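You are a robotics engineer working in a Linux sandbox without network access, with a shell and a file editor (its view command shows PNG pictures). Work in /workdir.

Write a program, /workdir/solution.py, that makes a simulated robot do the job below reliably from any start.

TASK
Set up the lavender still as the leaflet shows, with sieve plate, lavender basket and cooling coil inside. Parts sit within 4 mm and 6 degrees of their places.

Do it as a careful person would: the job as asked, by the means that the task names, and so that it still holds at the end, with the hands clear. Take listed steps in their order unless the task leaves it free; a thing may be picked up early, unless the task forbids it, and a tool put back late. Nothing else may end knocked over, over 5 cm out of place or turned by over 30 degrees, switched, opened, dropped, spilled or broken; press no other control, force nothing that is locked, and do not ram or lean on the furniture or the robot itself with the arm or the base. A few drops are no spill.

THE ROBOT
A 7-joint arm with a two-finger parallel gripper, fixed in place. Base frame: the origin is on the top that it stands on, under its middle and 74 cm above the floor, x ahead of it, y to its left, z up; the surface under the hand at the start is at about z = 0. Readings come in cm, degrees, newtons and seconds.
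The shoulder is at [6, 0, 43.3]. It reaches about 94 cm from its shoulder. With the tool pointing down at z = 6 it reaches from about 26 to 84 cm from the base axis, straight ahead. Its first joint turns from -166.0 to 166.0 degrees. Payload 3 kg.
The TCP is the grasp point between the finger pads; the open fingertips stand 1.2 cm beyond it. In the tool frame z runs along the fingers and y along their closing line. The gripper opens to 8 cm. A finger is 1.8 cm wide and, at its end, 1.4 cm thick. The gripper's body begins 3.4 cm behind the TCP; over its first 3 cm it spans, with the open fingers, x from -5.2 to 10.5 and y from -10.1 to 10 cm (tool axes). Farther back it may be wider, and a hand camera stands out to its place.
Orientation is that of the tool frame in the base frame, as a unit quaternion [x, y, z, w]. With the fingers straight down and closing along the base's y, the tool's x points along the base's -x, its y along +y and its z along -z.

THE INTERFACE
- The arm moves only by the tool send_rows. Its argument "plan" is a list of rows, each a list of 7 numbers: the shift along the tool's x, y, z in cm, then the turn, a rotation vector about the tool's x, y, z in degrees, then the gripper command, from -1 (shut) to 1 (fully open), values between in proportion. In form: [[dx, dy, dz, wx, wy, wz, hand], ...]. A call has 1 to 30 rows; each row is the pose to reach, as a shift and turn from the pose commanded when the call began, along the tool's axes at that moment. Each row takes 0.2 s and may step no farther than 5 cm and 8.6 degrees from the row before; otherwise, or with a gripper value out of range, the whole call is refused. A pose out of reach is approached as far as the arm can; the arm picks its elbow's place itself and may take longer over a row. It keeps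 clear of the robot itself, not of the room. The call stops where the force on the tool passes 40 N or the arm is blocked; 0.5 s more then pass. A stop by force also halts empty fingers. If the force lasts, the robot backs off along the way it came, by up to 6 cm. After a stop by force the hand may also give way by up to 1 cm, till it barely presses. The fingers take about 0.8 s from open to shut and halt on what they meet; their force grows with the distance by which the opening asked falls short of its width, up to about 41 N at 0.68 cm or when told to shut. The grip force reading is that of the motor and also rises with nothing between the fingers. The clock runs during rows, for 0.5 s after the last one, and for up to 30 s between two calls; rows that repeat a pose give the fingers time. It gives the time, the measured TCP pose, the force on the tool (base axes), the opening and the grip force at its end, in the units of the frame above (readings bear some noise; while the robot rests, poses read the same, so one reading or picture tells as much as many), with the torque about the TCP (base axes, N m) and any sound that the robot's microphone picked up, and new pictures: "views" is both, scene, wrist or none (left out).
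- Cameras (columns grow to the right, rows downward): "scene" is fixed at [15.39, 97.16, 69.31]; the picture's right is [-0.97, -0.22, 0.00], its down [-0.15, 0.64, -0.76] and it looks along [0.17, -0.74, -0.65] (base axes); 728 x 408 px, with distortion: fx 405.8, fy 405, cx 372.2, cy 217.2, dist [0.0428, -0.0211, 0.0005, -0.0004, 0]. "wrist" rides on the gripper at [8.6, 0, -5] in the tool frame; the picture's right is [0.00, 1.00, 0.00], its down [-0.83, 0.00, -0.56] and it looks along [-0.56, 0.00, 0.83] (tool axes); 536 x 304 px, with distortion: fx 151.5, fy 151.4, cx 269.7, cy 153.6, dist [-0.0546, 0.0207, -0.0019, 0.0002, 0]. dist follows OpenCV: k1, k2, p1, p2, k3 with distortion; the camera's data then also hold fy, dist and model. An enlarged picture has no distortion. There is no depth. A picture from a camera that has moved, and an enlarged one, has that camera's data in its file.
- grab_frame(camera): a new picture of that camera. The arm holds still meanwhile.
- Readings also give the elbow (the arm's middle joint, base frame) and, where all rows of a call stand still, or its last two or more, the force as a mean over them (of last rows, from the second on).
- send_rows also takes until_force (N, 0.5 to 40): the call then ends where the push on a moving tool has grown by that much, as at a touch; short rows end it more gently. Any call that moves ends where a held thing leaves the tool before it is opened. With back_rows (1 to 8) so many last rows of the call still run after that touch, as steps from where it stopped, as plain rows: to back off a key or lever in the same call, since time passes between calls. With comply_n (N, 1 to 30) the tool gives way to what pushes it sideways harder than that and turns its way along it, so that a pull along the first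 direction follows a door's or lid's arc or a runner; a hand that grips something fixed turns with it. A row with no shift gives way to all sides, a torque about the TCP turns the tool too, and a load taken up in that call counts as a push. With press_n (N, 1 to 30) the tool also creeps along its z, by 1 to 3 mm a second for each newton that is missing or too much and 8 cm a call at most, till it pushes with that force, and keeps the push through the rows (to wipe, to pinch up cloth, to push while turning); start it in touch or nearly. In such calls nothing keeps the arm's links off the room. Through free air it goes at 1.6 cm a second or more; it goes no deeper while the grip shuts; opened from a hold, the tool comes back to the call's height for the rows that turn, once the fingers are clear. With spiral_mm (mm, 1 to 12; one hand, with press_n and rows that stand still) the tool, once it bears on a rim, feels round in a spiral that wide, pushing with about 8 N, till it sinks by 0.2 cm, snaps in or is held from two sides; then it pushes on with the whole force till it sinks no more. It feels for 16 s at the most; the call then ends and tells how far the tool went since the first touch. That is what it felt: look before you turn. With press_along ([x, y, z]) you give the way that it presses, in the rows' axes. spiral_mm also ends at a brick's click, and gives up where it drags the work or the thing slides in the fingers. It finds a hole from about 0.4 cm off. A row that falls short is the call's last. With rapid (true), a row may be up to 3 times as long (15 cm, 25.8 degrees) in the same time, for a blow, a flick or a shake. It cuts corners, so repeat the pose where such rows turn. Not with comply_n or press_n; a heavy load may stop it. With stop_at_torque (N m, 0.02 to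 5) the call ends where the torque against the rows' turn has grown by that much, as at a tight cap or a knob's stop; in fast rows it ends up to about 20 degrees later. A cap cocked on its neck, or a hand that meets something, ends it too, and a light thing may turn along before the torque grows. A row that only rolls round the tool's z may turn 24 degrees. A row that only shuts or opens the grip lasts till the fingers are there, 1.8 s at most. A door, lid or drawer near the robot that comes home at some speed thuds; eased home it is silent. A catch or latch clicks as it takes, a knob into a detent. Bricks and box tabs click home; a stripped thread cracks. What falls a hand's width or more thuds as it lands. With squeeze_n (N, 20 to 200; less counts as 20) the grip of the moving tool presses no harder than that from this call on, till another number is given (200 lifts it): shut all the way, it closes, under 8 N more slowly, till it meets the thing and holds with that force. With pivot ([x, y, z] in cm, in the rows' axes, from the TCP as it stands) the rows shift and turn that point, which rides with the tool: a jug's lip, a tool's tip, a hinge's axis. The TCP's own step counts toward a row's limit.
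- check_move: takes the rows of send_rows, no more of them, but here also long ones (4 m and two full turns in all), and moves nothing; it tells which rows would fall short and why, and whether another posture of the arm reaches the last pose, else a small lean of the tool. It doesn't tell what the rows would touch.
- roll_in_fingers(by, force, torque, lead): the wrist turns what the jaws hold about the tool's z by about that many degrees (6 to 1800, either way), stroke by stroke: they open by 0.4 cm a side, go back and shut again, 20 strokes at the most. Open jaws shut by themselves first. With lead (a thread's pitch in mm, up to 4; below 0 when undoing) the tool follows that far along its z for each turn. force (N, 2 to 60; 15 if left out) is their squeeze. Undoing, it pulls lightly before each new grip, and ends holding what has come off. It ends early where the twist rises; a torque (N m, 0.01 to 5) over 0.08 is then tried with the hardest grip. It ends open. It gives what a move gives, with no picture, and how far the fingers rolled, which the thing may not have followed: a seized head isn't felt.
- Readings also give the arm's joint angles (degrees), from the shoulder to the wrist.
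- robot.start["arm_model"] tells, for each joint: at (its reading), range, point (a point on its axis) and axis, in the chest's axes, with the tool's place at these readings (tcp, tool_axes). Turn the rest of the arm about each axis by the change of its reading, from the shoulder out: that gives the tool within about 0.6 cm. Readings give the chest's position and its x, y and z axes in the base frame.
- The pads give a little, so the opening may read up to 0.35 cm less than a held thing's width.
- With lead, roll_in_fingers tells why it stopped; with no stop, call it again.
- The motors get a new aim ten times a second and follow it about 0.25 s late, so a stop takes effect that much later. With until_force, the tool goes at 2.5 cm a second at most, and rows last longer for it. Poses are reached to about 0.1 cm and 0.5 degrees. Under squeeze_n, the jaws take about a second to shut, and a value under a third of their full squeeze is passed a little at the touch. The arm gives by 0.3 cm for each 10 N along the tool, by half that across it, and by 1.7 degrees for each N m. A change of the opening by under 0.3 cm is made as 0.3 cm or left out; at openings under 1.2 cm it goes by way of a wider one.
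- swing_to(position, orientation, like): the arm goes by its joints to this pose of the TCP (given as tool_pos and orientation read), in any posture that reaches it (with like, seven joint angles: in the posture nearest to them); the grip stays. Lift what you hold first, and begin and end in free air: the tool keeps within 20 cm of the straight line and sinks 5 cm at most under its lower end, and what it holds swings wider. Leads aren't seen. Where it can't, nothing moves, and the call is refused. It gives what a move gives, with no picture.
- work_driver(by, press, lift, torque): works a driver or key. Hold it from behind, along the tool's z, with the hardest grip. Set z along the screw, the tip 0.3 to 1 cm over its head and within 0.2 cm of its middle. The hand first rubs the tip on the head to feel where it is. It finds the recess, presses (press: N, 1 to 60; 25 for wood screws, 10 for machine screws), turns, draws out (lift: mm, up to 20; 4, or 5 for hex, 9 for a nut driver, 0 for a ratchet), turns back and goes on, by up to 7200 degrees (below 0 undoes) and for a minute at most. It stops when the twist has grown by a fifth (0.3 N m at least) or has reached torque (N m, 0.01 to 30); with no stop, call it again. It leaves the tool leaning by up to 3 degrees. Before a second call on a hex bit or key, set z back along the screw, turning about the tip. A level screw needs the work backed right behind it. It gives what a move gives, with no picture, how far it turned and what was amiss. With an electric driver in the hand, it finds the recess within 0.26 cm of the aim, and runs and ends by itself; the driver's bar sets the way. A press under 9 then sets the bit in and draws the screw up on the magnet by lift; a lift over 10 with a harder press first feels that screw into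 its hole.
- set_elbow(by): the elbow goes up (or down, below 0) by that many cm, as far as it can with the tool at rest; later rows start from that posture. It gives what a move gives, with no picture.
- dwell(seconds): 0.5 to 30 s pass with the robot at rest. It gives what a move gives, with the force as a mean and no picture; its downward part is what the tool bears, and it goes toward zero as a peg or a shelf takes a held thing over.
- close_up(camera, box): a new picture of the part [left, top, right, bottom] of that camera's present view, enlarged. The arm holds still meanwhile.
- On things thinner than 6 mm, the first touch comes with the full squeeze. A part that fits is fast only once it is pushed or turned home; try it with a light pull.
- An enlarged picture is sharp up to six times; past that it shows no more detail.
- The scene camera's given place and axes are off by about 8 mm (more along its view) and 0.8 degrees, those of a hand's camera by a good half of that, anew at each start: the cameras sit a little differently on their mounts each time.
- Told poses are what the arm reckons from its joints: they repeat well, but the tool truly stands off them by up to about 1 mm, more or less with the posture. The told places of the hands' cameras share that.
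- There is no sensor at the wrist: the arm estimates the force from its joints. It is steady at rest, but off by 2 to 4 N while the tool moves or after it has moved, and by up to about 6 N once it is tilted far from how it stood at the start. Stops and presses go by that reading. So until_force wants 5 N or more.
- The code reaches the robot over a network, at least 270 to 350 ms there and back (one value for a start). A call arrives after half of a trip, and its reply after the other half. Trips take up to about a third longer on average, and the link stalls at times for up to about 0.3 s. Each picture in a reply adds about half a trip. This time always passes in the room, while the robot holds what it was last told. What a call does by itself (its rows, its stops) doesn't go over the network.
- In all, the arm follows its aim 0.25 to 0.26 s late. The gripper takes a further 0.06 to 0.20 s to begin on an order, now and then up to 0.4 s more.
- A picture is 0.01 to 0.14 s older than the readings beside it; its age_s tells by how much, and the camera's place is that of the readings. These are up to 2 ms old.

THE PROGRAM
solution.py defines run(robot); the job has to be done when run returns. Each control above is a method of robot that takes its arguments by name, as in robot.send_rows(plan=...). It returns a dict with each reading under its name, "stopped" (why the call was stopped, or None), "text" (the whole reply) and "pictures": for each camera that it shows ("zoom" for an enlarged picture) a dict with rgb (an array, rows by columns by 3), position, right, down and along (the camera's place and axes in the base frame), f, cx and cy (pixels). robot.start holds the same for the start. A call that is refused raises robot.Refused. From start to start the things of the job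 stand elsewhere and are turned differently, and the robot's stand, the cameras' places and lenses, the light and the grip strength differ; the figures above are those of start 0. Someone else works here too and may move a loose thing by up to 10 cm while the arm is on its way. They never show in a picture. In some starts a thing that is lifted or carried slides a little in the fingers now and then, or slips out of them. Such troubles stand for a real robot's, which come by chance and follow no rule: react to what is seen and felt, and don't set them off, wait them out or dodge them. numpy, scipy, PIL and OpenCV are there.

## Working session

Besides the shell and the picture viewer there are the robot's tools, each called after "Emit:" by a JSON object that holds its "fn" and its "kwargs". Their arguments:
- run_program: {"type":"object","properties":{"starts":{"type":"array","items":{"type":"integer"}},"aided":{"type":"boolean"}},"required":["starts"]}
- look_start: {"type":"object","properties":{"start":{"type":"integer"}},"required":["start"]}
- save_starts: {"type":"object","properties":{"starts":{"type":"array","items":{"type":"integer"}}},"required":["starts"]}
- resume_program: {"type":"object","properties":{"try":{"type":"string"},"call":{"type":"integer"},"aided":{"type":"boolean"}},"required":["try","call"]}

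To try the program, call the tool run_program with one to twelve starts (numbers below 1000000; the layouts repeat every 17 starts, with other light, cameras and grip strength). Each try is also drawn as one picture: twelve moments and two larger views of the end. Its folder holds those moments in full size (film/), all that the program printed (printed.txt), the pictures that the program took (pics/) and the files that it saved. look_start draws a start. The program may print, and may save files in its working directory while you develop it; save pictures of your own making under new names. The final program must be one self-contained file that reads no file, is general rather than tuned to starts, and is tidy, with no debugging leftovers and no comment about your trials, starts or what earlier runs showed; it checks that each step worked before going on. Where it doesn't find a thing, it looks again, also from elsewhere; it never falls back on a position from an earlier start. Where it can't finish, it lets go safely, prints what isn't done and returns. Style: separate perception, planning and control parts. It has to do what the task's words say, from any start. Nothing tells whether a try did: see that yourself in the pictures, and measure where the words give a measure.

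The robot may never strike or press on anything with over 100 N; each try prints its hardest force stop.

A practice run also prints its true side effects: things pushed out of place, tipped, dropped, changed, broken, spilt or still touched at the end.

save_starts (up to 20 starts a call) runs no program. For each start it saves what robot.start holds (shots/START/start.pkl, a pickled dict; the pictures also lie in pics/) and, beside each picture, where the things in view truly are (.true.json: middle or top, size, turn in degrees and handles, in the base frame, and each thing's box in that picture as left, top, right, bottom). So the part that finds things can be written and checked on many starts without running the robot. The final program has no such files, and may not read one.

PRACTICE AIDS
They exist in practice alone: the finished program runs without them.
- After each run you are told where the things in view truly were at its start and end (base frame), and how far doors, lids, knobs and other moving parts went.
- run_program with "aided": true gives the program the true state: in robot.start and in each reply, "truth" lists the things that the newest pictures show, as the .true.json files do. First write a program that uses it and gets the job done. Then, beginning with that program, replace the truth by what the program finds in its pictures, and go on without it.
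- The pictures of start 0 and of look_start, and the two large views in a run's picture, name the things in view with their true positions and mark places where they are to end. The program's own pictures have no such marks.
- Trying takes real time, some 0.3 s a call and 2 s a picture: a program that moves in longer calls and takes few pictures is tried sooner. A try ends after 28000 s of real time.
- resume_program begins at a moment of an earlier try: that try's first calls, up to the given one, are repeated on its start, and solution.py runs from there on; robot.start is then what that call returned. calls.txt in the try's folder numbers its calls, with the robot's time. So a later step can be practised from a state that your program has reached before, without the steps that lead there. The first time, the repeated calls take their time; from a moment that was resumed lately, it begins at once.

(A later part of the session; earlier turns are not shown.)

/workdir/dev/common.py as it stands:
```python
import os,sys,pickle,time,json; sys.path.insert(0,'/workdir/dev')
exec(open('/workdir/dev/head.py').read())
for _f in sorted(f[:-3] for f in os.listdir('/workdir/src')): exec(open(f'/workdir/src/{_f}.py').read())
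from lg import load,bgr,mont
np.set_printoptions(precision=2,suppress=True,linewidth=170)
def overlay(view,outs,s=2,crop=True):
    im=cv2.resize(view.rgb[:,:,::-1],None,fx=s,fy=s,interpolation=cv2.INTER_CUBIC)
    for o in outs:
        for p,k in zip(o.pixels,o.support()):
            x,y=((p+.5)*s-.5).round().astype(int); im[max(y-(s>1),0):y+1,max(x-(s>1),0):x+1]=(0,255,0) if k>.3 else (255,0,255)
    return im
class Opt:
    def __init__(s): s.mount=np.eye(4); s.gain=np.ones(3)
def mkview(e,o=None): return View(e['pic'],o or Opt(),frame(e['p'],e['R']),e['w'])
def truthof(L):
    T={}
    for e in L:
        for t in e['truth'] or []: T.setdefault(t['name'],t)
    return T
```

```bash
cd /workdir && cat src/e_fit.py
```

```text
# ======================================================================
# Perception: fitting shapes to the edges in pictures
# ======================================================================

EDGE_CONTRAST = 22.0
EDGE_DIRECTIONS = 8
TABLE_GREY = 175.0

# The ranges of hue, saturation and brightness in which the materials show, once the table is a neutral grey.
ANY_HUE = (-99, 999)
COLOURS = {
    TABLE: (ANY_HUE, (-1, 0.12), (0.35, 0.9)), COPPER: ((-8, 30), (0.35, 2), (0.08, 2)),
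    BRASS: ((24, 55), (0.22, 2), (0.2, 2)), STEEL: (ANY_HUE, (-1, 0.16), (0.3, 2)),
    WHITE: (ANY_HUE, (-1, 0.12), (0.4, 2)), IRON: (ANY_HUE, (-1, 0.4), (-1, 0.46)),
    PURPLE: ((243, 280), (0.12, 2), (0.15, 2)), BLUE: ((212, 236), (0.35, 2), (0.15, 2)),
    WOOD: ((28, 45), (0.15, 0.6), (0.5, 2)), CLAY: ((12, 23), (0.4, 0.68), (0.2, 2)),
    GLASS: ((8, 27), (0.35, 2), (0.12, 0.6)), PRINT: (ANY_HUE, (-1, 0.1), (0.72, 2)),
}


class View:
    """An undistorted picture. `optics` holds the colour balance and the error of the camera's mount."""

    def __init__(self, picture, optics, tool, opening):
        self.rgb, self.optics = np.asarray(picture["rgb"]), optics
        u, _, v = np.linalg.svd(np.array([picture["right"], picture["down"], picture["along"]], float).T)
        self.told = frame(picture["position"], u @ v)
        self.f, self.centre = float(picture["f"]), np.array([picture["cx"], picture["cy"]], float)
        self.size = np.array(self.rgb.shape[1::-1])
        self.tool, self.opening, self.hand = tool, opening, Body(*fingers_at(round(opening, 1)).shapes, PALM.shapes[0])
        self.widened = {}

    @property
    def camera(self):
        return self.told @ self.optics.mount

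    def image(self):
        return cv2.GaussianBlur((self.rgb * self.optics.gain).astype(np.float32), (0, 0), 0.8)

    def tensor(self):
        """How strongly the colour changes along x and y: the sums xx, xy and yy."""
        dx, dy = (cv2.Sobel(self.image, cv2.CV_32F, *order) / 4 for order in ((1, 0), (0, 1)))
        scale = (0.5 + self.image.mean(axis=2) / 255) ** 2
        return [np.sum(a * b, axis=2) / scale for a, b in ((dx, dx), (dx, dy), (dy, dy))]

    def likeness(self):
        """For each material, how much each pixel looks like it."""
        hue, saturation, brightness = cv2.split(cv2.cvtColor(self.image / 255, cv2.COLOR_RGB2HSV))
        channels = (((hue + 40) % 360 - 40, 5), (saturation, 0.07), (brightness, 0.1))
        layers = np.ones((len(COLOURS),) + hue.shape, np.float32)
        for material, ranges in COLOURS.items():
            for (channel, soft), (low, high) in zip(channels, ranges):
                layers[material] *= np.clip(1 + np.minimum(channel - low, high - channel) / soft, 0, 1)
        busy = (self.tensor[0] + self.tensor[2] > EDGE_CONTRAST ** 2).astype(np.float32)
        layers[PRINT] = np.prod([np.minimum(3 * cv2.blur(x, (31, 31)), 1) for x in (layers[PRINT], busy)], axis=0)
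        return (layers * 255).astype(np.uint8)

    def edges(self):
        """For each direction, how clearly each pixel lies on an edge of that direction."""
        xx, xy, yy = self.tensor
        across = [np.sqrt(np.abs(xx * c * c + 2 * xy * c * s + yy * s * s))
                  for c, s, _ in map(level, np.arange(EDGE_DIRECTIONS) * 180 / EDGE_DIRECTIONS)]
        excess = [np.maximum(g - across[k - EDGE_DIRECTIONS // 2], 0) for k, g in enumerate(across)]
        return [(255 * g / (g + EDGE_CONTRAST)).astype(np.uint8) for g in excess]

    def edges_within(self, slack):
        """The same for edges that lie within `slack` pixels. The latest few results are kept."""
        if slack not in self.widened:
            disc = cv2.getStructuringElement(cv2.MORPH_ELLIPSE, (2 * slack + 1,) * 2)
            self.widened = dict(list(self.widened.items())[-1:])
            self.widened[slack] = np.array([cv2.dilate(layer, disc) for layer in self.edges])
        return self.widened[slack]

    def uncovered(self, screens):
        """A mask of the pixels, within the border, that the (body, pose) pairs cover with boards at most."""
        mask = np.zeros(self.rgb.shape[:2], np.uint8)
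        mask[1:-1, 1:-1] = 1
        for body, pose in screens:
            for shape in body.shapes:
                seen = apply(inverse(self.camera) @ pose @ shape.at, shape.corners)
                if seen[:, 2].min() > 0.5 and WOOD not in shape.materials:
                    cv2.fillConvexPoly(mask, cv2.convexHull(self.project(seen).round().astype(np.int32)), 0)
        return mask

    def project(self, seen):
        """Pixels of points that are given in the camera's frame."""
        return self.f * seen[..., :2] / np.maximum(seen[..., 2:], 0.1) + self.centre

    def pixels(self, points):
        return self.project(apply(inverse(self.camera), points))

    def scale_at(self, point):
        """Pixels to a centimetre."""
        return self.f / np.linalg.norm(self.camera[:3, 3] - point)

    def within(self, pixels, border=0):
        return np.all((pixels >= border) & (pixels <= self.size - 1 - border), axis=-1)

    def rays(self, pixels):
        flat = (np.asarray(pixels, float) - self.centre) / self.f
        return np.concatenate([flat, np.ones(flat.shape[:-1] + (1,))], axis=-1) @ self.camera[:3, :3].T

    def sample(self, pixels):
        """Interpolated colours at a two-dimensional array of pixels."""
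        return cv2.remap(self.image, pixels.astype(np.float32), None, cv2.INTER_LINEAR, borderMode=cv2.BORDER_REPLICATE)

    def shows(self, point, reach=0.0):
        """Whether the picture takes in some of the ball round this point."""
        seen = apply(inverse(self.camera), point)
        return seen[2] > 1 and bool(self.within(self.project(seen), -self.f * reach / seen[2]))


def unhidden(points, lens, screens):
    """Which of the points none of the (body, pose) pairs hides from the lens."""
    clear = np.ones(len(points), bool)
    for body, pose in screens:
        own, eye = apply(inverse(pose), points[clear]), apply(inverse(pose), lens)
        clear[clear] = body.cast(own + 0.03 * unit(eye - own), eye - own)[0] > 1
    return clear


class Outline:
    """The edges that a body would show in a view; `screens` are (body, pose) pairs that may hide them."""

    def __init__(self, view, camera, body, pose, screens=(), spacing=4.0):
        self.view = view
        eye = apply(inverse(pose), camera[:3, 3])
        step = spacing * max(np.linalg.norm(eye - body.middle) - body.reach / 3, 3.0) / view.f
        points, tangents = body.edges(eye, step)
        relative = inverse(camera) @ pose
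        seen = apply(relative, points)
        keep = np.flatnonzero((seen[:, 2] > 1) & view.within(view.project(seen), 3))
        keep = keep[unhidden(apply(pose, points[keep]), camera[:3, 3], screens)]
        self.points, self.whole = points[keep], len(points)
        self.pixels = view.project(seen[keep])
        along = view.project(apply(relative, self.points + 0.01 * tangents[keep])) - self.pixels
        self.normals = unit(along)[:, ::-1] * [1, -1]

    def profiles(self, span):
        """The strength of the picture's edges across the outline, from -span to span pixels."""
        across = np.arange(-span - 1, span + 2)[None, :, None] * self.normals[:, None]
        along = self.normals[:, None, ::-1] * [1.5, -1.5]
        strip = sum(self.view.sample(self.pixels[:, None] + across + k * along) for k in (-1, 0, 1)) / 3
        change = np.linalg.norm(strip[:, 2:] - strip[:, :-2], axis=2)
        return change / (0.5 + strip[:, 1:-1].mean(axis=2) / 255)

    def match(self, span):
        """Find the picture's edge beside each point; sets `offsets`, `targets` and `weights`."""
        self.offsets, self.weights = np.zeros(len(self.points)), np.zeros(len(self.points))
        if len(self.points):
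            strength = self.profiles(span + 1)
            left, mid, right = strength[:, :-2], strength[:, 1:-1], strength[:, 2:]
            steps = np.arange(-span, span + 1)
            merit = np.where((mid >= left) & (mid > right), mid / (mid + EDGE_CONTRAST), 0)
            best = np.arange(len(mid)), np.argmax(merit * np.exp(-(steps / (1.2 * span)) ** 2), axis=1)
            curve = np.minimum(left[best] - 2 * mid[best] + right[best], -1e-6)
            self.offsets = steps[best[1]] + np.clip(0.5 * (left[best] - right[best]) / curve, -0.5, 0.5)
            self.weights = np.clip(2 * merit[best] - 0.3, 0, 1)
        self.targets = self.pixels + self.offsets[:, None] * self.normals
        return self

    def misses(self, relative):
        """How far the points lie from their edges if the body stands at `relative` to the camera."""
        return np.sum((self.view.project(apply(relative, self.points)) - self.targets) * self.normals, axis=1)

    def support(self, tolerance=1.3):
        """For each point, how well an edge of the picture bears it out."""
        return np.minimum(self.weights * 2, 1) * (np.abs(self.offsets) < tolerance)


def fit_edges(sightings, slack, spans=(10, 6, 4, 3, 2), spacing=4.0):
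    """Adjust parameters, which start at zero, until outlines lie on their pictures' edges.

    `sightings(parameters)` lists (view, camera pose, body, body pose, screens); `slack` tells how far
    each parameter is expected to be off. Gives the parameters and the last outlines."""
    slack = np.asarray(slack, float)
    values = np.zeros(len(slack))

    def outlines_at(span):
        return [Outline(*sighting, spacing=spacing).match(span) for sighting in sightings(values)]

    for span in spans:
        outlines = outlines_at(span)

        def misses(trial):
            return np.concatenate([o.misses(inverse(s[1]) @ s[3]) for o, s in zip(outlines, sightings(trial))])

        miss = misses(values)
        slopes = np.stack([(misses(values + step) - miss) / 1e-3 for step in np.eye(len(slack)) * 1e-3], axis=1)
        trust = np.concatenate([o.weights for o in outlines]) / 4
        change = np.zeros(len(slack))
        for scale in np.geomspace(span, max(span / 5, 0.5), 6):
            weights = trust / (1 + ((miss + slopes @ change) / scale) ** 2) ** 2
            normal = slopes.T @ (slopes * weights[:, None]) + np.diag(slack ** -2)
            change = -np.linalg.solve(normal, slopes.T @ (weights * miss) + values / slack ** 2)
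        values = values + change
    return values, outlines_at(2)


def nudged(pose, values, about=(0, 0, 0)):
    """The pose shifted and turned, along the outer axes, about one of its own points."""
    pivot = apply(pose, about)
    return frame(pivot + values[:3], rotation_of(values[3:6])) @ frame(-pivot) @ pose


def support_of(outlines):
    """The share of the outlines that the pictures bear out; it is less where little of the body is in view."""
    support = np.concatenate([o.support() for o in outlines])
    return float(support.sum() / (len(support) + 0.2 * max(o.whole for o in outlines) + 1))


def all_round_support(outlines):
    """The same for clear edges alone, in the direction that has the least. A mere line on the table gives little."""
    total = 0.0
    for outline in outlines:
        across = (outline.normals @ np.array([level(a)[:2] for a in range(0, 180, 15)]).T) ** 2
        clear = outline.weights ** 2 * (outline.support() > 0)
        total += len(clear) * np.min(clear @ across / (across.sum(axis=0) + 0.5))
    return float(total / (sum(len(o.points) for o in outlines) + 0.2 * max(o.whole for o in outlines) + 1))
```

```bash
cd /workdir && cat src/f_find.py
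```

```text
# ======================================================================
# Perception: finding things in pictures
# ======================================================================

Find = namedtuple("Find", "score kind pose")
FAINT, PLAUSIBLE, CONVINCING = 0.15, 0.3, 0.5
SECTOR = 130.0  # the work lies within this angle of straight ahead

# How far a pose may be off, along and about x, y and z.
RESTING = np.array([0.5, 0.5, 0.003, 0.02, 0.02, 6.0])
LYING = np.array([0.5, 0.5, 0.1, 3.0, 3.0, 6.0])
SEATED = np.array([0.2, 0.2, 0.003, 0.05, 0.05, 2.0])
FIXED = np.full(6, 1e-4)
SLID = np.array([0.4, 0.15, 0.4, 0.01, 0.01, 0.01])
SWUNG = np.array([0.4, 0.15, 0.4, 0.01, 8.0, 0.01])
HELD = np.array([0.4, 0.15, 0.4, 3.0, 8.0, 3.0])
SPUN = np.array([0.01, 0.01, 0.01, 0.01, 0.01, 3.0])
LOOSE = np.array([0.5, 0.5, 0.4, 6.0, 6.0, 6.0])


def telling(kind):
    """The rating at which a hunt has found a thing. Marks on the table are easily taken for a pale one."""
    return 0.33 if kind.pale else 0.22


def middle_of(find):
    return apply(find.pose, find.kind.body.middle)


def slack_at_rest(pose):
    return RESTING if abs(pose[2, 2]) > 0.999 else LYING


def patches(body, eye, count=11):
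    """Points on a body as seen from `eye` and their materials; then points on rays that just miss it."""
    axes = swing(UP, body.middle - eye)
    seen = (body.corners - eye) @ axes
    flat = seen[:, :2] / np.maximum(seen[:, 2:], 0.5)
    spread = np.linspace(-0.5, 0.5, count)
    grid = np.stack(np.meshgrid(spread, spread), axis=-1).reshape(-1, 2)
    grid = (flat.min(axis=0) + flat.max(axis=0)) / 2 + 1.35 * np.ptp(flat, axis=0) * grid
    rays = np.column_stack([grid, np.ones(len(grid))]) @ axes.T
    reach, materials = body.cast(eye, rays)
    hit = np.isfinite(reach)
    beside = cv2.dilate(hit.reshape(count, count).astype(np.uint8), np.ones((3, 3))).ravel().astype(bool) & ~hit
    around = eye + rays[beside] * np.linalg.norm(body.middle - eye)
    return eye + rays[hit] * reach[hit, None], materials[hit], around


def screens_before(view, point, reach, screens):
    """The hand, and those of the (body, pose) pairs that may hide some of the ball round a point."""
    lens = view.camera[:3, 3]
    found = [(view.hand, view.tool)]
    for body, pose in screens:
        middle = apply(pose, body.middle)
        share = np.clip((middle - lens) @ (point - lens) / np.sum((point - lens) ** 2), 0, 1)
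        if np.linalg.norm(lens + share * (point - lens) - middle) < body.reach + share * reach:
            found.append((body, pose))
    return found


def overlap(a, b):
    """Whether two finds or things claim the same piece of the table."""
    hulls = [ConvexHull(apply(x.pose, x.kind.body.corners)[:, :2]) for x in (a, b)]
    small, large = sorted(hulls, key=lambda hull: hull.volume)
    grid = np.stack(np.meshgrid(*np.linspace(small.min_bound, small.max_bound, 25).T, [1.0]), axis=-1).reshape(-1, 3)
    own, other = (np.all(grid @ hull.equations.T < 0, axis=1) for hull in (small, large))
    return np.sum(own & other) > 0.25 * np.sum(own)


def needle_in(view, pose, height):
    """The heading, in its own frame, of the red needle on a part's top; None if the view does not show it."""
    line = np.arange(-1.3, 1.31, 0.04)
    grid = np.stack(np.meshgrid(line, line, [height]), axis=-1)[:, :, 0]
    inside = np.hypot(grid[..., 0], grid[..., 1]) < 1.3
    colours, spots = view.sample(view.pixels(apply(pose, grid)))[inside], grid[inside][:, :2]
    redness = (colours[:, 0] - colours[:, 1:].mean(axis=1)) / (colours.mean(axis=1) + 1)
    redness -= np.median(redness)
    if redness.max() < 0.06 or unit(apply(inverse(pose), view.camera[:3, 3]) - UP * height)[2] < 0.2:
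        return None
    weights = np.maximum(redness - redness.max() / 3, 0)
    middle = np.average(spots, axis=0, weights=weights)
    spreads, axes = np.linalg.eigh(np.cov(spots.T, aweights=weights, ddof=0))
    along = axes[:, 1] @ middle
    if spreads[0] < 0.1 ** 2 and 0.17 ** 2 < spreads[1] < 0.35 ** 2 and 0.35 < abs(along) < 0.8:
        return heading(axes[:, 1] * along)
    return None


def dial_turned(kind, pose, views):
    """The pose turned so that the needle lies as the sharpest view shows it."""
    for view in sorted(views, key=lambda view: -view.scale_at(pose[:3, 3])):
        needle = needle_in(view, pose, kind.body.bounds[1][2])
        if needle is not None:
            return pose @ turn(z=needle - kind.dial)
    return pose


def cube(half, step, axes):
    """Offsets `step` apart that reach `half` along those of x, y and z that are marked in `axes`."""
    line = np.arange(-half, half + step, step)
    return np.stack(np.meshgrid(*[line if wanted else [0.0] for wanted in axes]), axis=-1).reshape(-1, 3)


def ground_under(point, things):
    """The height of the table or of the board under a point."""
    for thing in things:
        if thing.kind in (STAND, PARTS_BOARD):
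            board = thing.kind.body.shapes[0]
            if np.all(np.abs(apply(inverse(thing.pose @ board.at), point)[:2]) < board.half[:2]):
                return BOARD_TOP
    return 0.0


class Search:
    """Looks for things in a set of views, among the things that are known; `support` rates their outlines."""

    def __init__(self, views, known, support=support_of):
        self.views, self.known, self.support = views, known, support
        self.screens = [(PLINTH, np.eye(4))] + [(t.kind.body, t.pose) for t in known if t.kind is not WALL]

    def masks(self):
        return {view: view.uncovered([(view.hand, view.tool), *self.screens]) for view in self.views}

    def best_views(self, point, reach, count):
        """The views that show the most of the ball round a point."""
        probes = point + reach * np.array([(0, 0, 0), *map(level, range(0, 360, 60))])
        rated = []
        for view in self.views:
            if view.shows(point, reach):
                column, row = np.clip(view.pixels(probes), 0, view.size - 1).astype(int).T
                rated.append((np.mean(self.masks[view][row, column]) * view.scale_at(point) ** 0.5, view))
        return [view for share, view in sorted(rated, key=lambda entry: -entry[0])[:count] if share > 0]

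    def promise(self, kind, spot, half):
        """How much of the kind's colours and of clear edges shows round a spot, up to 1."""
        shares = []
        for view in self.best_views(spot, half, 2):
            (x, y), scale = view.pixels(spot).astype(int), view.scale_at(spot)
            span, size = int(scale * (half + kind.body.reach / 3)), scale * np.sort(np.ptp(kind.body.bounds, axis=0))
            window = np.s_[max(y - span, 0):max(y + span, 0), max(x - span, 0):max(x + span, 0)]
            mask = self.masks[view][window]
            coloured = np.sum(np.max([view.likeness[m][window] for m in kind.colours], axis=0) * mask > 128)
            edged = np.sum((view.tensor[0][window] + view.tensor[2][window]) * mask > 25 ** 2)
            shares.append(min(coloured / (0.25 * size[1] * size[2]), edged / (8 * size[2]), 1))
        return np.mean(shares) if shares else 0.0

    def scores(self, kind, pose, views, offsets, step):
        """How well the kind matches at the pose when shifted by each of the offsets, which are `step` apart."""
        sums, counts = np.zeros((3, len(offsets))), np.zeros((3, len(offsets)))
        for view in views:
            relative, mask = inverse(view.camera) @ pose, self.masks[view]
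            eye = inverse(relative)[:3, 3]
            points, tangents = kind.body.edges(eye, kind.body.reach / 5)
            along = view.project(apply(relative, points + 0.01 * tangents)) - view.project(apply(relative, points))
            direction = np.arctan2(along[:, 0], -along[:, 1]) / np.pi * EDGE_DIRECTIONS
            surface, materials, around = patches(kind.body, eye)
            slack = int(0.5 * step * view.scale_at(apply(pose, kind.body.middle)))
            groups = ((points, view.edges_within(slack), direction.round().astype(int) % EDGE_DIRECTIONS),
                      (surface, view.likeness, materials), (around, view.likeness, np.full(len(around), TABLE)))
            shifts = (offsets @ view.camera[:3, :3]).astype(np.float32)
            for k, (spots, layers, layer) in enumerate(groups):
                x, y, z = apply(relative, spots).astype(np.float32).T[:, :, None] + shifts.T[:, None]
                z = view.f / np.maximum(z, 1)
                column = np.clip(x * z + np.float32(view.centre[0] + 0.5), 0, view.size[0] - 1).astype(np.int32)
                row = np.clip(y * z + np.float32(view.centre[1] + 0.5), 0, view.size[1] - 1).astype(np.int32)
                index = row * view.size[0] + column
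                seen = mask.take(index)
                sums[k] += np.sum(layers.take(index + layer[:, None] * mask.size) * seen, axis=0) / max(len(spots), 1)
                counts[k] += np.sum(seen, axis=0) / max(len(spots), 1)
        edges, surface, around = sums / 255 / (counts + 0.15)
        return edges * surface * (0.5 + 0.5 * around)

    def best_near(self, kind, poses, half, view_count):
        """The best match when the kind is slid up to `half` from these poses, which share their middle."""
        step = np.clip(kind.body.reach / 14, 0.3, 1.5)
        offsets = cube(half, step, (1, 1, 0))
        views = self.best_views(apply(poses[0], kind.body.middle), max(half, kind.body.reach / 2), view_count)
        return self.best_shifts(kind, poses, views, offsets, step)[0]

    def vacant(self, find):
        """Whether a thing can be there: parts may lie on the boards, and nothing is behind the wall."""
        for thing in self.known:
            if thing.kind is WALL:
                if apply(inverse(thing.pose), middle_of(find))[1] > WALL.body.middle[1] + 2:
                    return False
            elif not (find.kind.on and thing.kind in (STAND, PARTS_BOARD)) and overlap(find, thing):
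                return False
        corners = apply(find.pose, find.kind.body.corners)
        return not find.kind.on or abs(corners[:, 2].min() - ground_under(corners.mean(axis=0), self.known)) < 1

    def intrudes(self, find):
        """Whether the find lies well within a known thing, or is just where another loose part is."""
        points = apply(find.pose, find.kind.points)
        return any(np.mean(thing.kind.bulk.distance(apply(inverse(thing.pose), points)) < -0.2) > 0.25
                   or thing.kind.on and not thing.seated and math.dist(thing.middle, middle_of(find)) < 2
                   for thing in self.known)

    def cells(self, kind, centre, radius):
        """The middles of the squares round a point in which the kind may be, and half their size."""
        half = max(5.0, 0.6 * kind.body.reach)
        count = math.ceil((radius - half) / 2 / half)
        line = np.arange(-count, count + 1) * 2 * half
        spots = [np.add(centre, (x, y, 0)) for x in line for y in line if math.hypot(x, y) < radius + half / 2]
        return [spot for spot in spots if abs(heading(spot)) < SECTOR
                and self.promise(kind, spot + UP * min(kind.body.middle[2], 4), half) > 0.35], half

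    def facing_robot(self, kind, radius):
        """The best match for each heading in which a big thing turns its front to the robot."""
        (spots, half), found = self.cells(kind, (0, 0, 0), radius), []
        for pose in kind.attitudes(0, 8):
            rough = [self.best_near(kind, [moved(pose, spot)], half, 2) for spot in spots if spot @ pose[:3, 1] > half]
            for find in [find for find in ranked(rough) if inverse(find.pose)[1, 3] < -25 and self.vacant(find)][:1]:
                found.append(self.fitted(kind, find.pose, RESTING * 3))
        return ranked([self.fitted(kind, find.pose, RESTING * 3) for find in ranked(found)[:4]])

    def candidates(self, kind, tilts, centre=(0, 0, 0), radius=88.0, count=3):
        """The best matches within `radius` of a point, fitted to the edges and rated."""
        spots, half = self.cells(kind, centre, radius)
        stride = 120 if kind.period == 120 else 30
        rough = [self.best_near(kind, [moved(pose, spot) for pose in kind.attitudes(tilt, stride)], half, 2)
                 for tilt in tilts for spot in spots]
        found, seen = [], []
        for find in ranked(rough):
            middle = middle_of(find)
            apart = all(np.linalg.norm(middle - other) > half / 2 for other in seen)
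            if len(found) < count and apart and self.vacant(find):
                seen.append(middle)
                turns = np.arange(-stride / 2, stride / 2 + 1, min(7.5, stride / 2))
                turns = [*turns, *(turns + 180 if stride == 30 else [])]
                pose = self.best_near(kind, headed(kind, find.pose, turns), half / 2, 3).pose
                found.append(self.fitted(kind, pose, slack_at_rest(pose) * max(1, kind.body.reach / 8)))
        return ranked(found)

    def share_in_view(self, kind, pose):
        """The largest share of a thing that one of the views shows unhidden."""
        points, shares = apply(pose, kind.body.surface(kind.body.reach / 3)), [0.0]
        for view in self.views:
            screens = screens_before(view, apply(pose, kind.body.middle), kind.body.reach, self.screens)
            framed = [view.shows(point) for point in points]
            shares.append(np.mean(framed & unhidden(points, view.camera[:3, 3], screens)))
        return max(shares)

    def again(self, kind, pose, slack):
        """The best fit at or close to a pose."""
        find = self.fitted(kind, pose, slack)
        if find.score < CONVINCING:
            rough = self.best_near(kind, headed(kind, pose, (-12, -6, 0, 6, 12)), 1.5, 3)
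            find = simplest_of([find, self.fitted(kind, rough.pose, slack)], 0.9)
        return find

    def either_end(self, find):
        """The find or the same thing end for end, going by the edges and by how the colours fill the outlines."""
        kind, middle = find.kind, frame(find.kind.body.middle)
        if 180 not in kind.rests:
            return find
        rival = self.again(kind, find.pose @ middle @ turn(x=180) @ inverse(middle), slack_at_rest(find.pose))
        own, other = self.filling(find), self.filling(rival)
        bonus = 5 * (other.sum() - own.sum()) / (len(own) + 1)
        return rival if rival.score + min(bonus, rival.score / 3) > find.score else find

    def filling(self, find):
        """For pixels within a find's outline, how much more they look like it than like the table."""
        back, agreement = inverse(find.pose), [np.zeros(0)]
        for view in self.views:
            if view.shows(middle_of(find), find.kind.body.reach):
                pixels = np.argwhere(self.masks[view][::2, ::2])[:, ::-1] * 2
                eye, rays = apply(back, view.camera[:3, 3]), view.rays(pixels) @ back[:3, :3].T
                reach, materials = find.kind.body.cast(eye, rays)
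                column, row = pixels[np.isfinite(reach)].T
                likeness = view.likeness[:, row, column] / 255
                agreement.append(likeness[materials[np.isfinite(reach)], np.arange(len(row))] - likeness[TABLE])
        return np.concatenate(agreement)

    def tumbled(self, kind, point):
        """The best fit at any tilt, with the thing's middle within a few centimetres of a point."""
        views, offsets = self.best_views(point, kind.body.reach, 3), cube(3.0, 0.6, (1, 1, 1))
        poses = [turn(z=yaw) @ turn(x=tilt) @ turn(z=spin - yaw) for tilt in range(0, 181, 15)
                 for yaw in np.arange(0, 360, 15 / max(math.sin(math.radians(tilt)), 0.01))
                 for spin in range(0, 1 if kind.round else kind.period, 40)]
        poses = [moved(pose, point - apply(pose, kind.body.middle)) for pose in poses]
        finds = [self.fitted(kind, find.pose, LOOSE) for find in self.best_shifts(kind, poses, views, offsets, 0.6)[:6]]
        return best_of(finds)

    def best_shifts(self, kind, poses, views, offsets, step, odds=lambda pose: 1.0):
        """The best match for each of the poses when it is shifted by the offsets, the best of them first."""
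        scores = [self.scores(kind, pose, views, offsets, step) * odds(pose) for pose in poses]
        return ranked([Find(row.max(), kind, moved(pose, offsets[row.argmax()])) for row, pose in zip(scores, poses)])

    def in_hand(self, kind, pose, expected):
        """The fit of a held part that assumes the least movement in the fingers, if it rates nearly as the best."""
        finds = [self.held(kind, pose, slack) for slack in (FIXED, SLID, SWUNG, HELD)]
        find = simplest_of(finds, 0.87)
        if best_of(finds).score < expected:
            hunt = Search(self.views, self.known, all_round_support)
            find = unless_beaten(hunt.held(kind, find.pose, FIXED), hunt.swung(kind, pose), 1.25)
        return self.respun(find) if kind.period == 120 else find

    def respun(self, find):
        """A ring turned about its own axis till its lugs fit."""
        turns = sorted(range(-21, 22, 3), key=abs)
        rough = best_of([self.fitted(find.kind, find.pose @ turn(z=a), FIXED) for a in turns])
        return self.fitted(find.kind, rough.pose, SPUN, rough.pose)

    def swung(self, kind, pose):
        """The best fit of a held part that may have slid far between the fingers and swung about their closing line."""
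        view, tool = self.views[0], self.views[0].tool
        poses = [tool @ turn(y=pitch) @ inverse(tool) @ pose for pitch in range(-104, 105, 8)]
        offsets = cube(2.1, 0.3, (1, 0, 1)) @ tool[:3, :3].T
        rough = self.best_shifts(kind, poses, [view], offsets, 0.5, lambda pose: pinched(kind, pose, view, offsets))
        best = best_of([self.held(kind, find.pose, SWUNG) for find in rough[:4]])
        return simplest_of([best, self.held(kind, best.pose, HELD)], 0.87)

    def held(self, kind, pose, slack):
        """The fit of a part in the fingers, with the slack in the tool's frame."""
        find = self.fitted(kind, pose, slack, self.views[0].tool)
        return find._replace(score=find.score * pinched(kind, find.pose, self.views[0], np.zeros((1, 3)))[0])

    def fitted(self, kind, pose, slack, grip=None):
        """The pose fitted to the edges, with a rating of how well edges and colours agree with it.

        `slack` holds in the base's axes at the thing's middle, or for a held part in the frame `grip`.
        Steel mirrors the hand that holds it, so its colour then tells little."""
        body, middle = kind.body, apply(pose, kind.body.middle)
        about = frame(middle) if grip is None else grip
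        sights = [(view, screens_before(view, middle, body.reach, self.screens))
                  for view in self.views if view.shows(middle, body.reach / 2)]
        if not sights:
            return Find(0.0, kind, pose)

        def trial(values):
            return about @ nudged(np.eye(4), values) @ inverse(about) @ pose

        def sightings(values):
            return [(view, view.camera, body, trial(values), screens) for view, screens in sights]

        reach = 1.3 * max(slack[:3]) * max(view.scale_at(middle) for view, _ in sights)
        values, outlines = fit_edges(sightings, slack, [span for span in (12, 8, 5) if span < reach + 3] + [3, 2])
        found, colour = trial(values), colour_match(sightings(values))
        if grip is None and kind.dial is not None:
            found = dial_turned(kind, found, [view for view, _ in sights])
        elif grip is not None and kind.pale:
            colour = max(colour, 0.7)
        return Find(self.support(outlines) * colour, kind, found)


def pinched(kind, pose, view, offsets):
    """For each offset of the pose, how well the part would fill the gap between the pads, up to 1."""
    faces = apply(view.tool, pad_faces(view.opening, 0.25, 7)) - offsets[:, None]
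    play = kind.body.distance(apply(inverse(pose), faces.reshape(-1, 3))).reshape(len(offsets), 2, -1).min(axis=2)
    return np.clip(1.6 - 5 * play.mean(axis=1), 0.1, 1)


def headed(kind, pose, turns):
    """The pose turned about the upright through its middle by each of these angles, where that would show."""
    shows = not kind.round or abs(pose[2, 2]) < 0.99
    return [nudged(pose, (0, 0, 0, 0, 0, a), kind.body.middle) for a in (turns if shows else [0])]


def ranked(finds):
    return sorted(finds, key=lambda find: -find.score)


def best_of(finds):
    return max(finds, key=lambda find: find.score)


def simplest_of(finds, share):
    """The first of the finds that has this share of the best rating."""
    return next(find for find in finds if find.score >= share * best_of(finds).score)


def unless_beaten(find, rival, factor):
    """The find, or a rival that is more than faint and rates higher by this factor."""
    return rival if rival.score > max(FAINT, factor * find.score) else find


def colour_match(sightings):
    """The share of the visible surface that has the colour of its material."""
    total, count = 0.0, 5
    for view, camera, body, pose, screens in sightings:
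        points, materials, _ = patches(body, apply(inverse(pose), camera[:3, 3]), 19)
        points = apply(pose, points)
        keep = unhidden(points, camera[:3, 3], screens) & view.within(view.pixels(points))
        column, row = view.pixels(points[keep]).round().astype(int).T
        total, count = total + np.sum(view.likeness[materials[keep], row, column] / 255), count + np.sum(keep)
    return total / count
```

```bash
cd /workdir && grep -h "support stand" runs/03[1-4]*/log.txt | awk '{print $5}' | sort -n | awk '{a[NR]=$1} END{print NR, a[1],a[int(NR*.01)+1],a[int(NR*.05)],a[int(NR*.1)],a[int(NR*.25)],a[int(NR*.5)],a[NR]}'; sed -n 1,60p runs/032_start145/log.txt | cut -c1-170; cat dev/p1.py dev/worlds.py | head -80
```

```text
203 7 12 28 37 44 48 59
  41  184s survey mount [-0.3   0.02  0.98] [ 0.09 -0.03 -0.48] missing []
  41  184s      stand [ 27.23 -12.35   6.7 ] err[ 4.43 -4.25  0.  ] tilt 0.0/0 yaw-0.3
  41  184s      spirit burner [19.14 13.25  2.25] err[ 0.14  0.05 -0.05] tilt 0.0/0
  41  184s      large ring [46.03  6.01  0.5 ] err[-0.17  1.21  0.  ] tilt 0.0/0 yaw-0.1
  41  184s      boiler [56.34 -3.45  3.9 ] err[ 0.24  0.05 -0.  ] tilt 0.0/0
  41  184s      sieve plate [25.63 24.84  1.2 ] err[0.13 0.04 0.  ] tilt 0.0/0
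  41  184s      short column [54.25 32.31  3.75] err[ 0.15  0.11 -0.05] tilt 0.0/0
  41  184s      lavender basket [37.42 11.53  3.55] err[ 0.12  0.13 -0.05] tilt 0.0/0
  41  184s      onion dome [69.04  6.04  3.5 ] err[0.24 0.04 0.  ] tilt 0.0/0
  41  184s      blue flask [ -6.09 -48.24   2.6 ] err[ 0.11 -0.14  0.  ] tilt 0.0/0
  41  184s      funnel [ 22.42 -46.96   1.8 ] err[ 0.22 -0.06 -0.  ] tilt 0.0/0
  41  184s      small ring [  0.96 -25.25   0.5 ] err[-0.14  1.05 -0.  ] tilt 0.0/0 yaw-0.1
  41  184s      tall cooler [-10.95 -33.11   5.  ] err[ 0.05 -0.11  0.  ] tilt 0.0/0
  41  184s      cooling coil [ 36.05 -32.6    2.28] err[ 0.15  0.   -0.02] tilt 85.6/86
  41  184s      swan neck [ 14.36 -45.31   5.65] err[ 0.16 -0.01 -0.05] tilt 0.0/0 yaw0.1
  41  184s      thermometer [ -3.09 -53.5    1.4 ] err[ 0.11 -0.2   0.  ] tilt 0.0/0 yaw-139.0
  41  184s      parts board [ 11.84 -42.85   2.9 ] err[ 0.14 -0.05  0.  ] tilt 0.0/0 yaw0.1
  41  184s      leaflet [ 71.58 -11.24  13.24] err[-1.12  1.56 -0.06] tilt 0.0/0 yaw0.0
  41  184s      wall [ 51.38 -47.78  34.92] -
  41  184s      oil phial [ 49.75 -46.     4.  ] err[-2.95 -4.6   0.  ] tilt 0.0/0
  41  184s      oil phial [ 52.88 -41.41   4.  ] err[ 0.18 -0.01  0.  ] tilt 0.0/0
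  41  184s      oil phial [ 43.   -48.47   4.  ] err[-9.7  -7.07  0.  ] tilt 0.0/0
  41  184s      lavender plant [ 11.92 -76.82   5.15] err[-15.08 -13.82 -10.75] tilt 0.0/0
  41  184s      lavender plant [ 26.73 -63.32   5.15] err[ -0.27  -0.32 -10.75] tilt 0.0/0
  41  184s ===== spirit burner
  41  189s  plan spirit burner c11.8(5.1 2.9) grasp [0.   0.   2.19] w 5.0 tilts 22 22 open 7.0 6.2 depth 0.0 0.7 5s
  45  200s     refit spirit burner s0.73 err[ 0.09 -0.13 -0.05] tilt 0.0/0
  48  206s     refit spirit burner s0.50 err[-0.   -0.11 -0.05] tilt 0.0/0
  55  217s   held [25, 62, 61, 60] shift [-0.15 -0.12  0.29] [-0.  0.  0.] err[ 0.21 -0.14  0.22] tilt 0.1/0 toseat [-12.08  21.58   1.88] 0.1 w4.90 F [ 1.9  0.1 -2.1]
  55  217s  insert spirit burner c3.1 [32.29 -7.52  2.2 ] tilt 22 [ -27.   12.    8.  163.   19.   26. -171.]
  59  226s     support stand 7 err[ 4.43 -4.25  0.  ] tilt 0.0/0 yaw-0.3
  59  226s   held [45, 59, 60, 58, 7] shift [-0.18 -0.02  0.32] [-0.  0.  0.] err[ 0.14 -0.07  0.22] tilt 0.1/0 toseat [ 0.15 -0.15  8.38] 0.1 w4.90 F [ 1.6 -0.3 -0.3]
  60  228s   GUESSES stand 14.0 [('0.47', [23.0, -8.0, 7.0])] 1s
  60  228s   MOVED stand from [ 27.23 -12.35   6.7 ] to [23.01 -8.27  6.7 ]
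  60  228s   FOLLOW stand True [23.01 -8.27  6.7 ] err[ 0.21 -0.17  0.  ] tilt 0.0/0 yaw-0.3 1s
  60  228s !! spirit burner: it has moved in the fingers, or its seat has
  61  230s   held [60, 59, 60, 60] shift [-0.18 -0.02  0.32] [-0.  0.  0.] err[ 0.14 -0.07  0.22] tilt 0.1/0 toseat [ 4.38 -4.25  8.37] 0.1 w4.90 F [ 1.6 -0.3 -0.3]
  61  231s  insert spirit burner c5.1 [28.06 -3.43  2.2 ] tilt 22 [ -10.    8.    0.  166.   21.   27. -174.]
  63  235s     support stand 53 err[ 0.14 -0.14  0.  ] tilt 0.0/0 yaw-0.2
  63  235s   held [62, 63, 63, 60, 53] shift [-0.18 -0.02  0.32] [-0.  0.  0.] err[ 0.15 -0.09  0.19] tilt 0.1/0 toseat [ 3.17 -0.49  9.44] 0.1 w4.90 F [ 0.   2.5 -3.7]
  69  245s     support stand 28 err[ 0.18 -0.19  0.  ] tilt 0.0/0 yaw-0.3
  69  245s   held [53, 56, 56, 58, 28] shift [-0.18 -0.02  0.32] [-0.  0.  0.] err[ 0.2  -0.14  0.23] tilt 0.4/1 toseat [-0.04  0.02  1.38] 0.4 w4.90 F [0.5 0.6 0.3]
  70  249s   stop send_rows stopped in row 10: touch;  [2.2, 0.3, 2.3] [27.84, -3.24, 4.36]
  71  250s   held [55, 53, 53, 54] shift [-0.18 -0.02  0.32] [-0.  0.  0.] err[ 0.15 -0.13  0.15] tilt 0.1/0 toseat [0.01 0.03 0.2 ] 0.1 w4.90 F [2.2 0.3 2.3]
  75  257s   left stayed/came [50, 6] open 6.20
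  76  258s   sits [6, 62, 64] err[ 0.01 -0.06 -0.05] tilt 0.0/0 rel [-0.13  0.1   0.  ]
  76  258s ===== large ring
  76  263s  plan large ring c11.1(0.9 2.4) grasp [ 0.   -4.6   1.38] w 1.2000000000000002 tilts 0 0 open 3.2 2.4000000000000004 depth 0.0 1.4 5s
  81  273s     refit large ring s0.58 err[-0.08  1.25  0.  ] tilt 0.0/0 yaw-0.1
  84  278s     refit large ring s0.35 err[-0.1  1.3  0. ] tilt 0.0/0 yaw0.3
  90  287s   held [19, 61, 61, 68, 61] shift [0.36 0.02 0.22] [-0.   0.   3.4] err[-0.19  1.22  0.18] tilt 0.3/0 yaw4.7 toseat [17.93  8.92 -5.22] 5.0 w1.26 F [ 1.4  0.8 
  90  287s  insert large ring c2.4 [28.04 -3.46  8.  ] tilt 0 [-33.  13.   8. 166. -81.   2. -45.]
  94  299s     support stand 47 err[ 0.16 -0.06  0.  ] tilt 0.0/0 yaw-0.4
  94  299s   held [33, 47, 48, 47, 47] shift [-0.18  0.01  0.29] [-0.   0.  -1.4] err[-0.82 -0.68  0.12] tilt 0.3/0 yaw0.5 toseat [ 0.12 -0.25  4.02] 5.1 w1.26 F [ 2.6 -0
 100  310s     support stand 43 err[ 0.15 -0.08  0.  ] tilt 0.0/0 yaw-0.4
 100  310s   held [35, 54, 53, 53, 54] shift [-0.2   0.07  0.25] [-0.   0.  -1.5] err[-0.74 -0.77  0.14] tilt 0.3/1 yaw0.6 toseat [0.09 0.05 2.03] 0.2 w1.26 F [ 3.3 -0.8 
 102  313s     support stand 39 err[ 0.15 -0.09  0.  ] tilt 0.0/0 yaw-0.4
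 102  314s   held [49, 53, 52, 53, 49] shift [-0.21  0.07  0.25] [-0.   0.  -1.5] err[-0.76 -0.77  0.13] tilt 0.3/1 yaw0.6 toseat [-0.03 -0.06  2.13] 0.3 w1.26 F [ 1.6 -0
 103  320s   stop send_rows stopped in row 14: touch;  [-1.7, 2.6, -0.9] [32.37, -2.07, 9.35]
 104  322s   held [50, 50, 50, 50, 50] shift [-0.21  0.07  0.25] [-0.   0.  -1.6] err[-0.73 -0.81  0.12] tilt 0.3/0 yaw-0.3 toseat [-0.   -0.    0.22] 0.3 w1.26 F [-1.7  
from vv import *
START=pickle.load(open('/workdir/shots/0/start.pkl','rb'))
def world(s):
    sc=scene_of(pickle.load(open(f'/workdir/dev/w{s}.pkl','rb'))['things'])
    if s==1: sc.named['funnel'].pose=shift(18,-78.8)
    sc.mark_table()
    return sc
def tilt_of(T): return angle_between(T[:3,2],-UP)
if __name__=='__main__':
  K=Kinematics(START); D={}
  for s in map(int,sys.argv[1:]):
    sc=world(s); q=np.array(START['joint angles'],float); out=[]; T0=time.time()
    for part in sc.parts:
      for attempt in range(4):
        t0=time.time(); k=part.kind; g=sc.seat_of(part); depth=sc.depth_of(part); P=Planner(K,sc.things(part),sc.table,q); tag=''
        plan=P.transfer(k,part.pose,depth,[Goal(g,k.depth)])
        if plan is None or not attempt and P.regrasp_pays(k,plan,[Goal(g,k.depth)]):
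            other=P.transfer(k,part.pose,depth,P.parking(k,[h for h in sc.holes_for(k) if gap(h,part.pose)[0]>2],part.middle))
            if other: tag='PARK '; plan=other
        t1=time.time()
        if plan is None:
            push=P.nudge(k,part.pose); out.append(k.name+' NOPLAN %.0f+%.0fs %s'%(t1-t0,time.time()-t1,push and (push.tool[:3,3],push.way,tilt_of(push.tool))))
            if push: part.pose=push.outcome; continue
            part.pose=g; break
        D.setdefault(k.name,[]).append('%.1f/%.0f'%(plan.grasp.tool[2,3],angle_between(plan.grasp.tool[:3,2],-UP)))
        a=Router(Space(K,sc.things()),q,plan.pick.opening,None).path(plan.pick.joints)
        low=K.nearest(moved(plan.pick.pose@plan.grasp.tool,plan.pick.route.loaded),plan.pick.joints)
        b=Router(Space(K,sc.things(part)),low,plan.grasp.width,load_of(k,plan.grasp)).path(plan.place.joints)
        q=K.nearest(moved(plan.place.pose@plan.grasp.tool,plan.place.route.empty),plan.place.joints); part.pose=plan.place.pose
        if tag or not a or not b or plan.pick.cost+plan.place.cost>9 or time.time()-t0>12: out.append('%s%s c%.0f(%.0f %.0f) t%.0f,%.0f p%s%s %.0f+%.0fs'%(tag,k.name.split()[-1][:6],plan.cost,plan.pick.cost,plan.place.cost,tilt_of(plan.pick.pose@plan.grasp.tool),tilt_of(plan.place.pose@plan.grasp.tool),len(a) if a else 'NONE',len(b) if b else 'NONE',t1-t0,time.time()-t1))
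        if not tag: break
    print(s,'%.0fs'%(time.time()-T0),' | '.join(out),flush=True)
  if 0:
    for n,v in D.items(): print(n,' '.join(v))
from common import *
import glob
def rundir(s): return glob.glob(f'/workdir/runs/01[12]_start{s}')[0]
def survey(s):
    L=pickle.load(open(rundir(s)+'/log.pkl','rb'))
    for e in L: e['pic']['rgb']=cv2.imdecode(e['pic']['png'],1)
    return L
def truths(s):
    T=[]
    def add(t):
        if not any(u['name']==t['name'] and np.linalg.norm(np.subtract(u['centre'],t['centre']))<2 for u in T): T.append(t)
    for e in pickle.load(open(rundir(s)+'/log.pkl','rb')):
        for t in e['truth'] or []: add(t)
    for d in glob.glob('/workdir/shots/*'):
        if int(os.path.basename(d))%17==s:
            for f in glob.glob(d+'/pics/*.true.json')+glob.glob(d+'/*.true.json'):
                j=json.load(open(f)); j=j if isinstance(j,list) else j.get('things',j)
                for t in j:
                    if t['name'] in ('lavender plant','oil phial','leaflet','parts board'): add(t)
    return T
if __name__=='__main__':
  for s in range(17):
    T=truths(s)
    print(s,[(t['name'][:9],t['centre'][:2],t['yaw']) for t in T if t['name'] in ('lavender plant','leaflet')],[(t['name'],t['centre'],t['yaw'],t['tilt'],t['size']) for t in T if t['tilt']>3])
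KINDS={k.name:k for k in (STAND,*PARTS,PARTS_BOARD,LEAFLET,PLANT,PHIAL)}
def pose_of(t):
    """model pose from a truth entry (upright things only)"""
    c=np.array(t['centre'],float); k=KINDS[t['name']]; z0=t['foot_top_z'][0]
    T=frame([c[0],c[1],0])@turn(z=t['yaw'])
    if t['tilt']>3: return None
    if 'ring' in k.name: return T@shift(y=-0.7,z=z0)
    if k.name=='swan neck': return T@shift(x=-8,z=z0)
    if k.name=='parts board': return T@shift(x=-8,y=3.5)
    if k.name in('leaflet','still stand','lavender plant'): return T
    return T@shift(z=z0)
KINDS['still stand']=STAND
```

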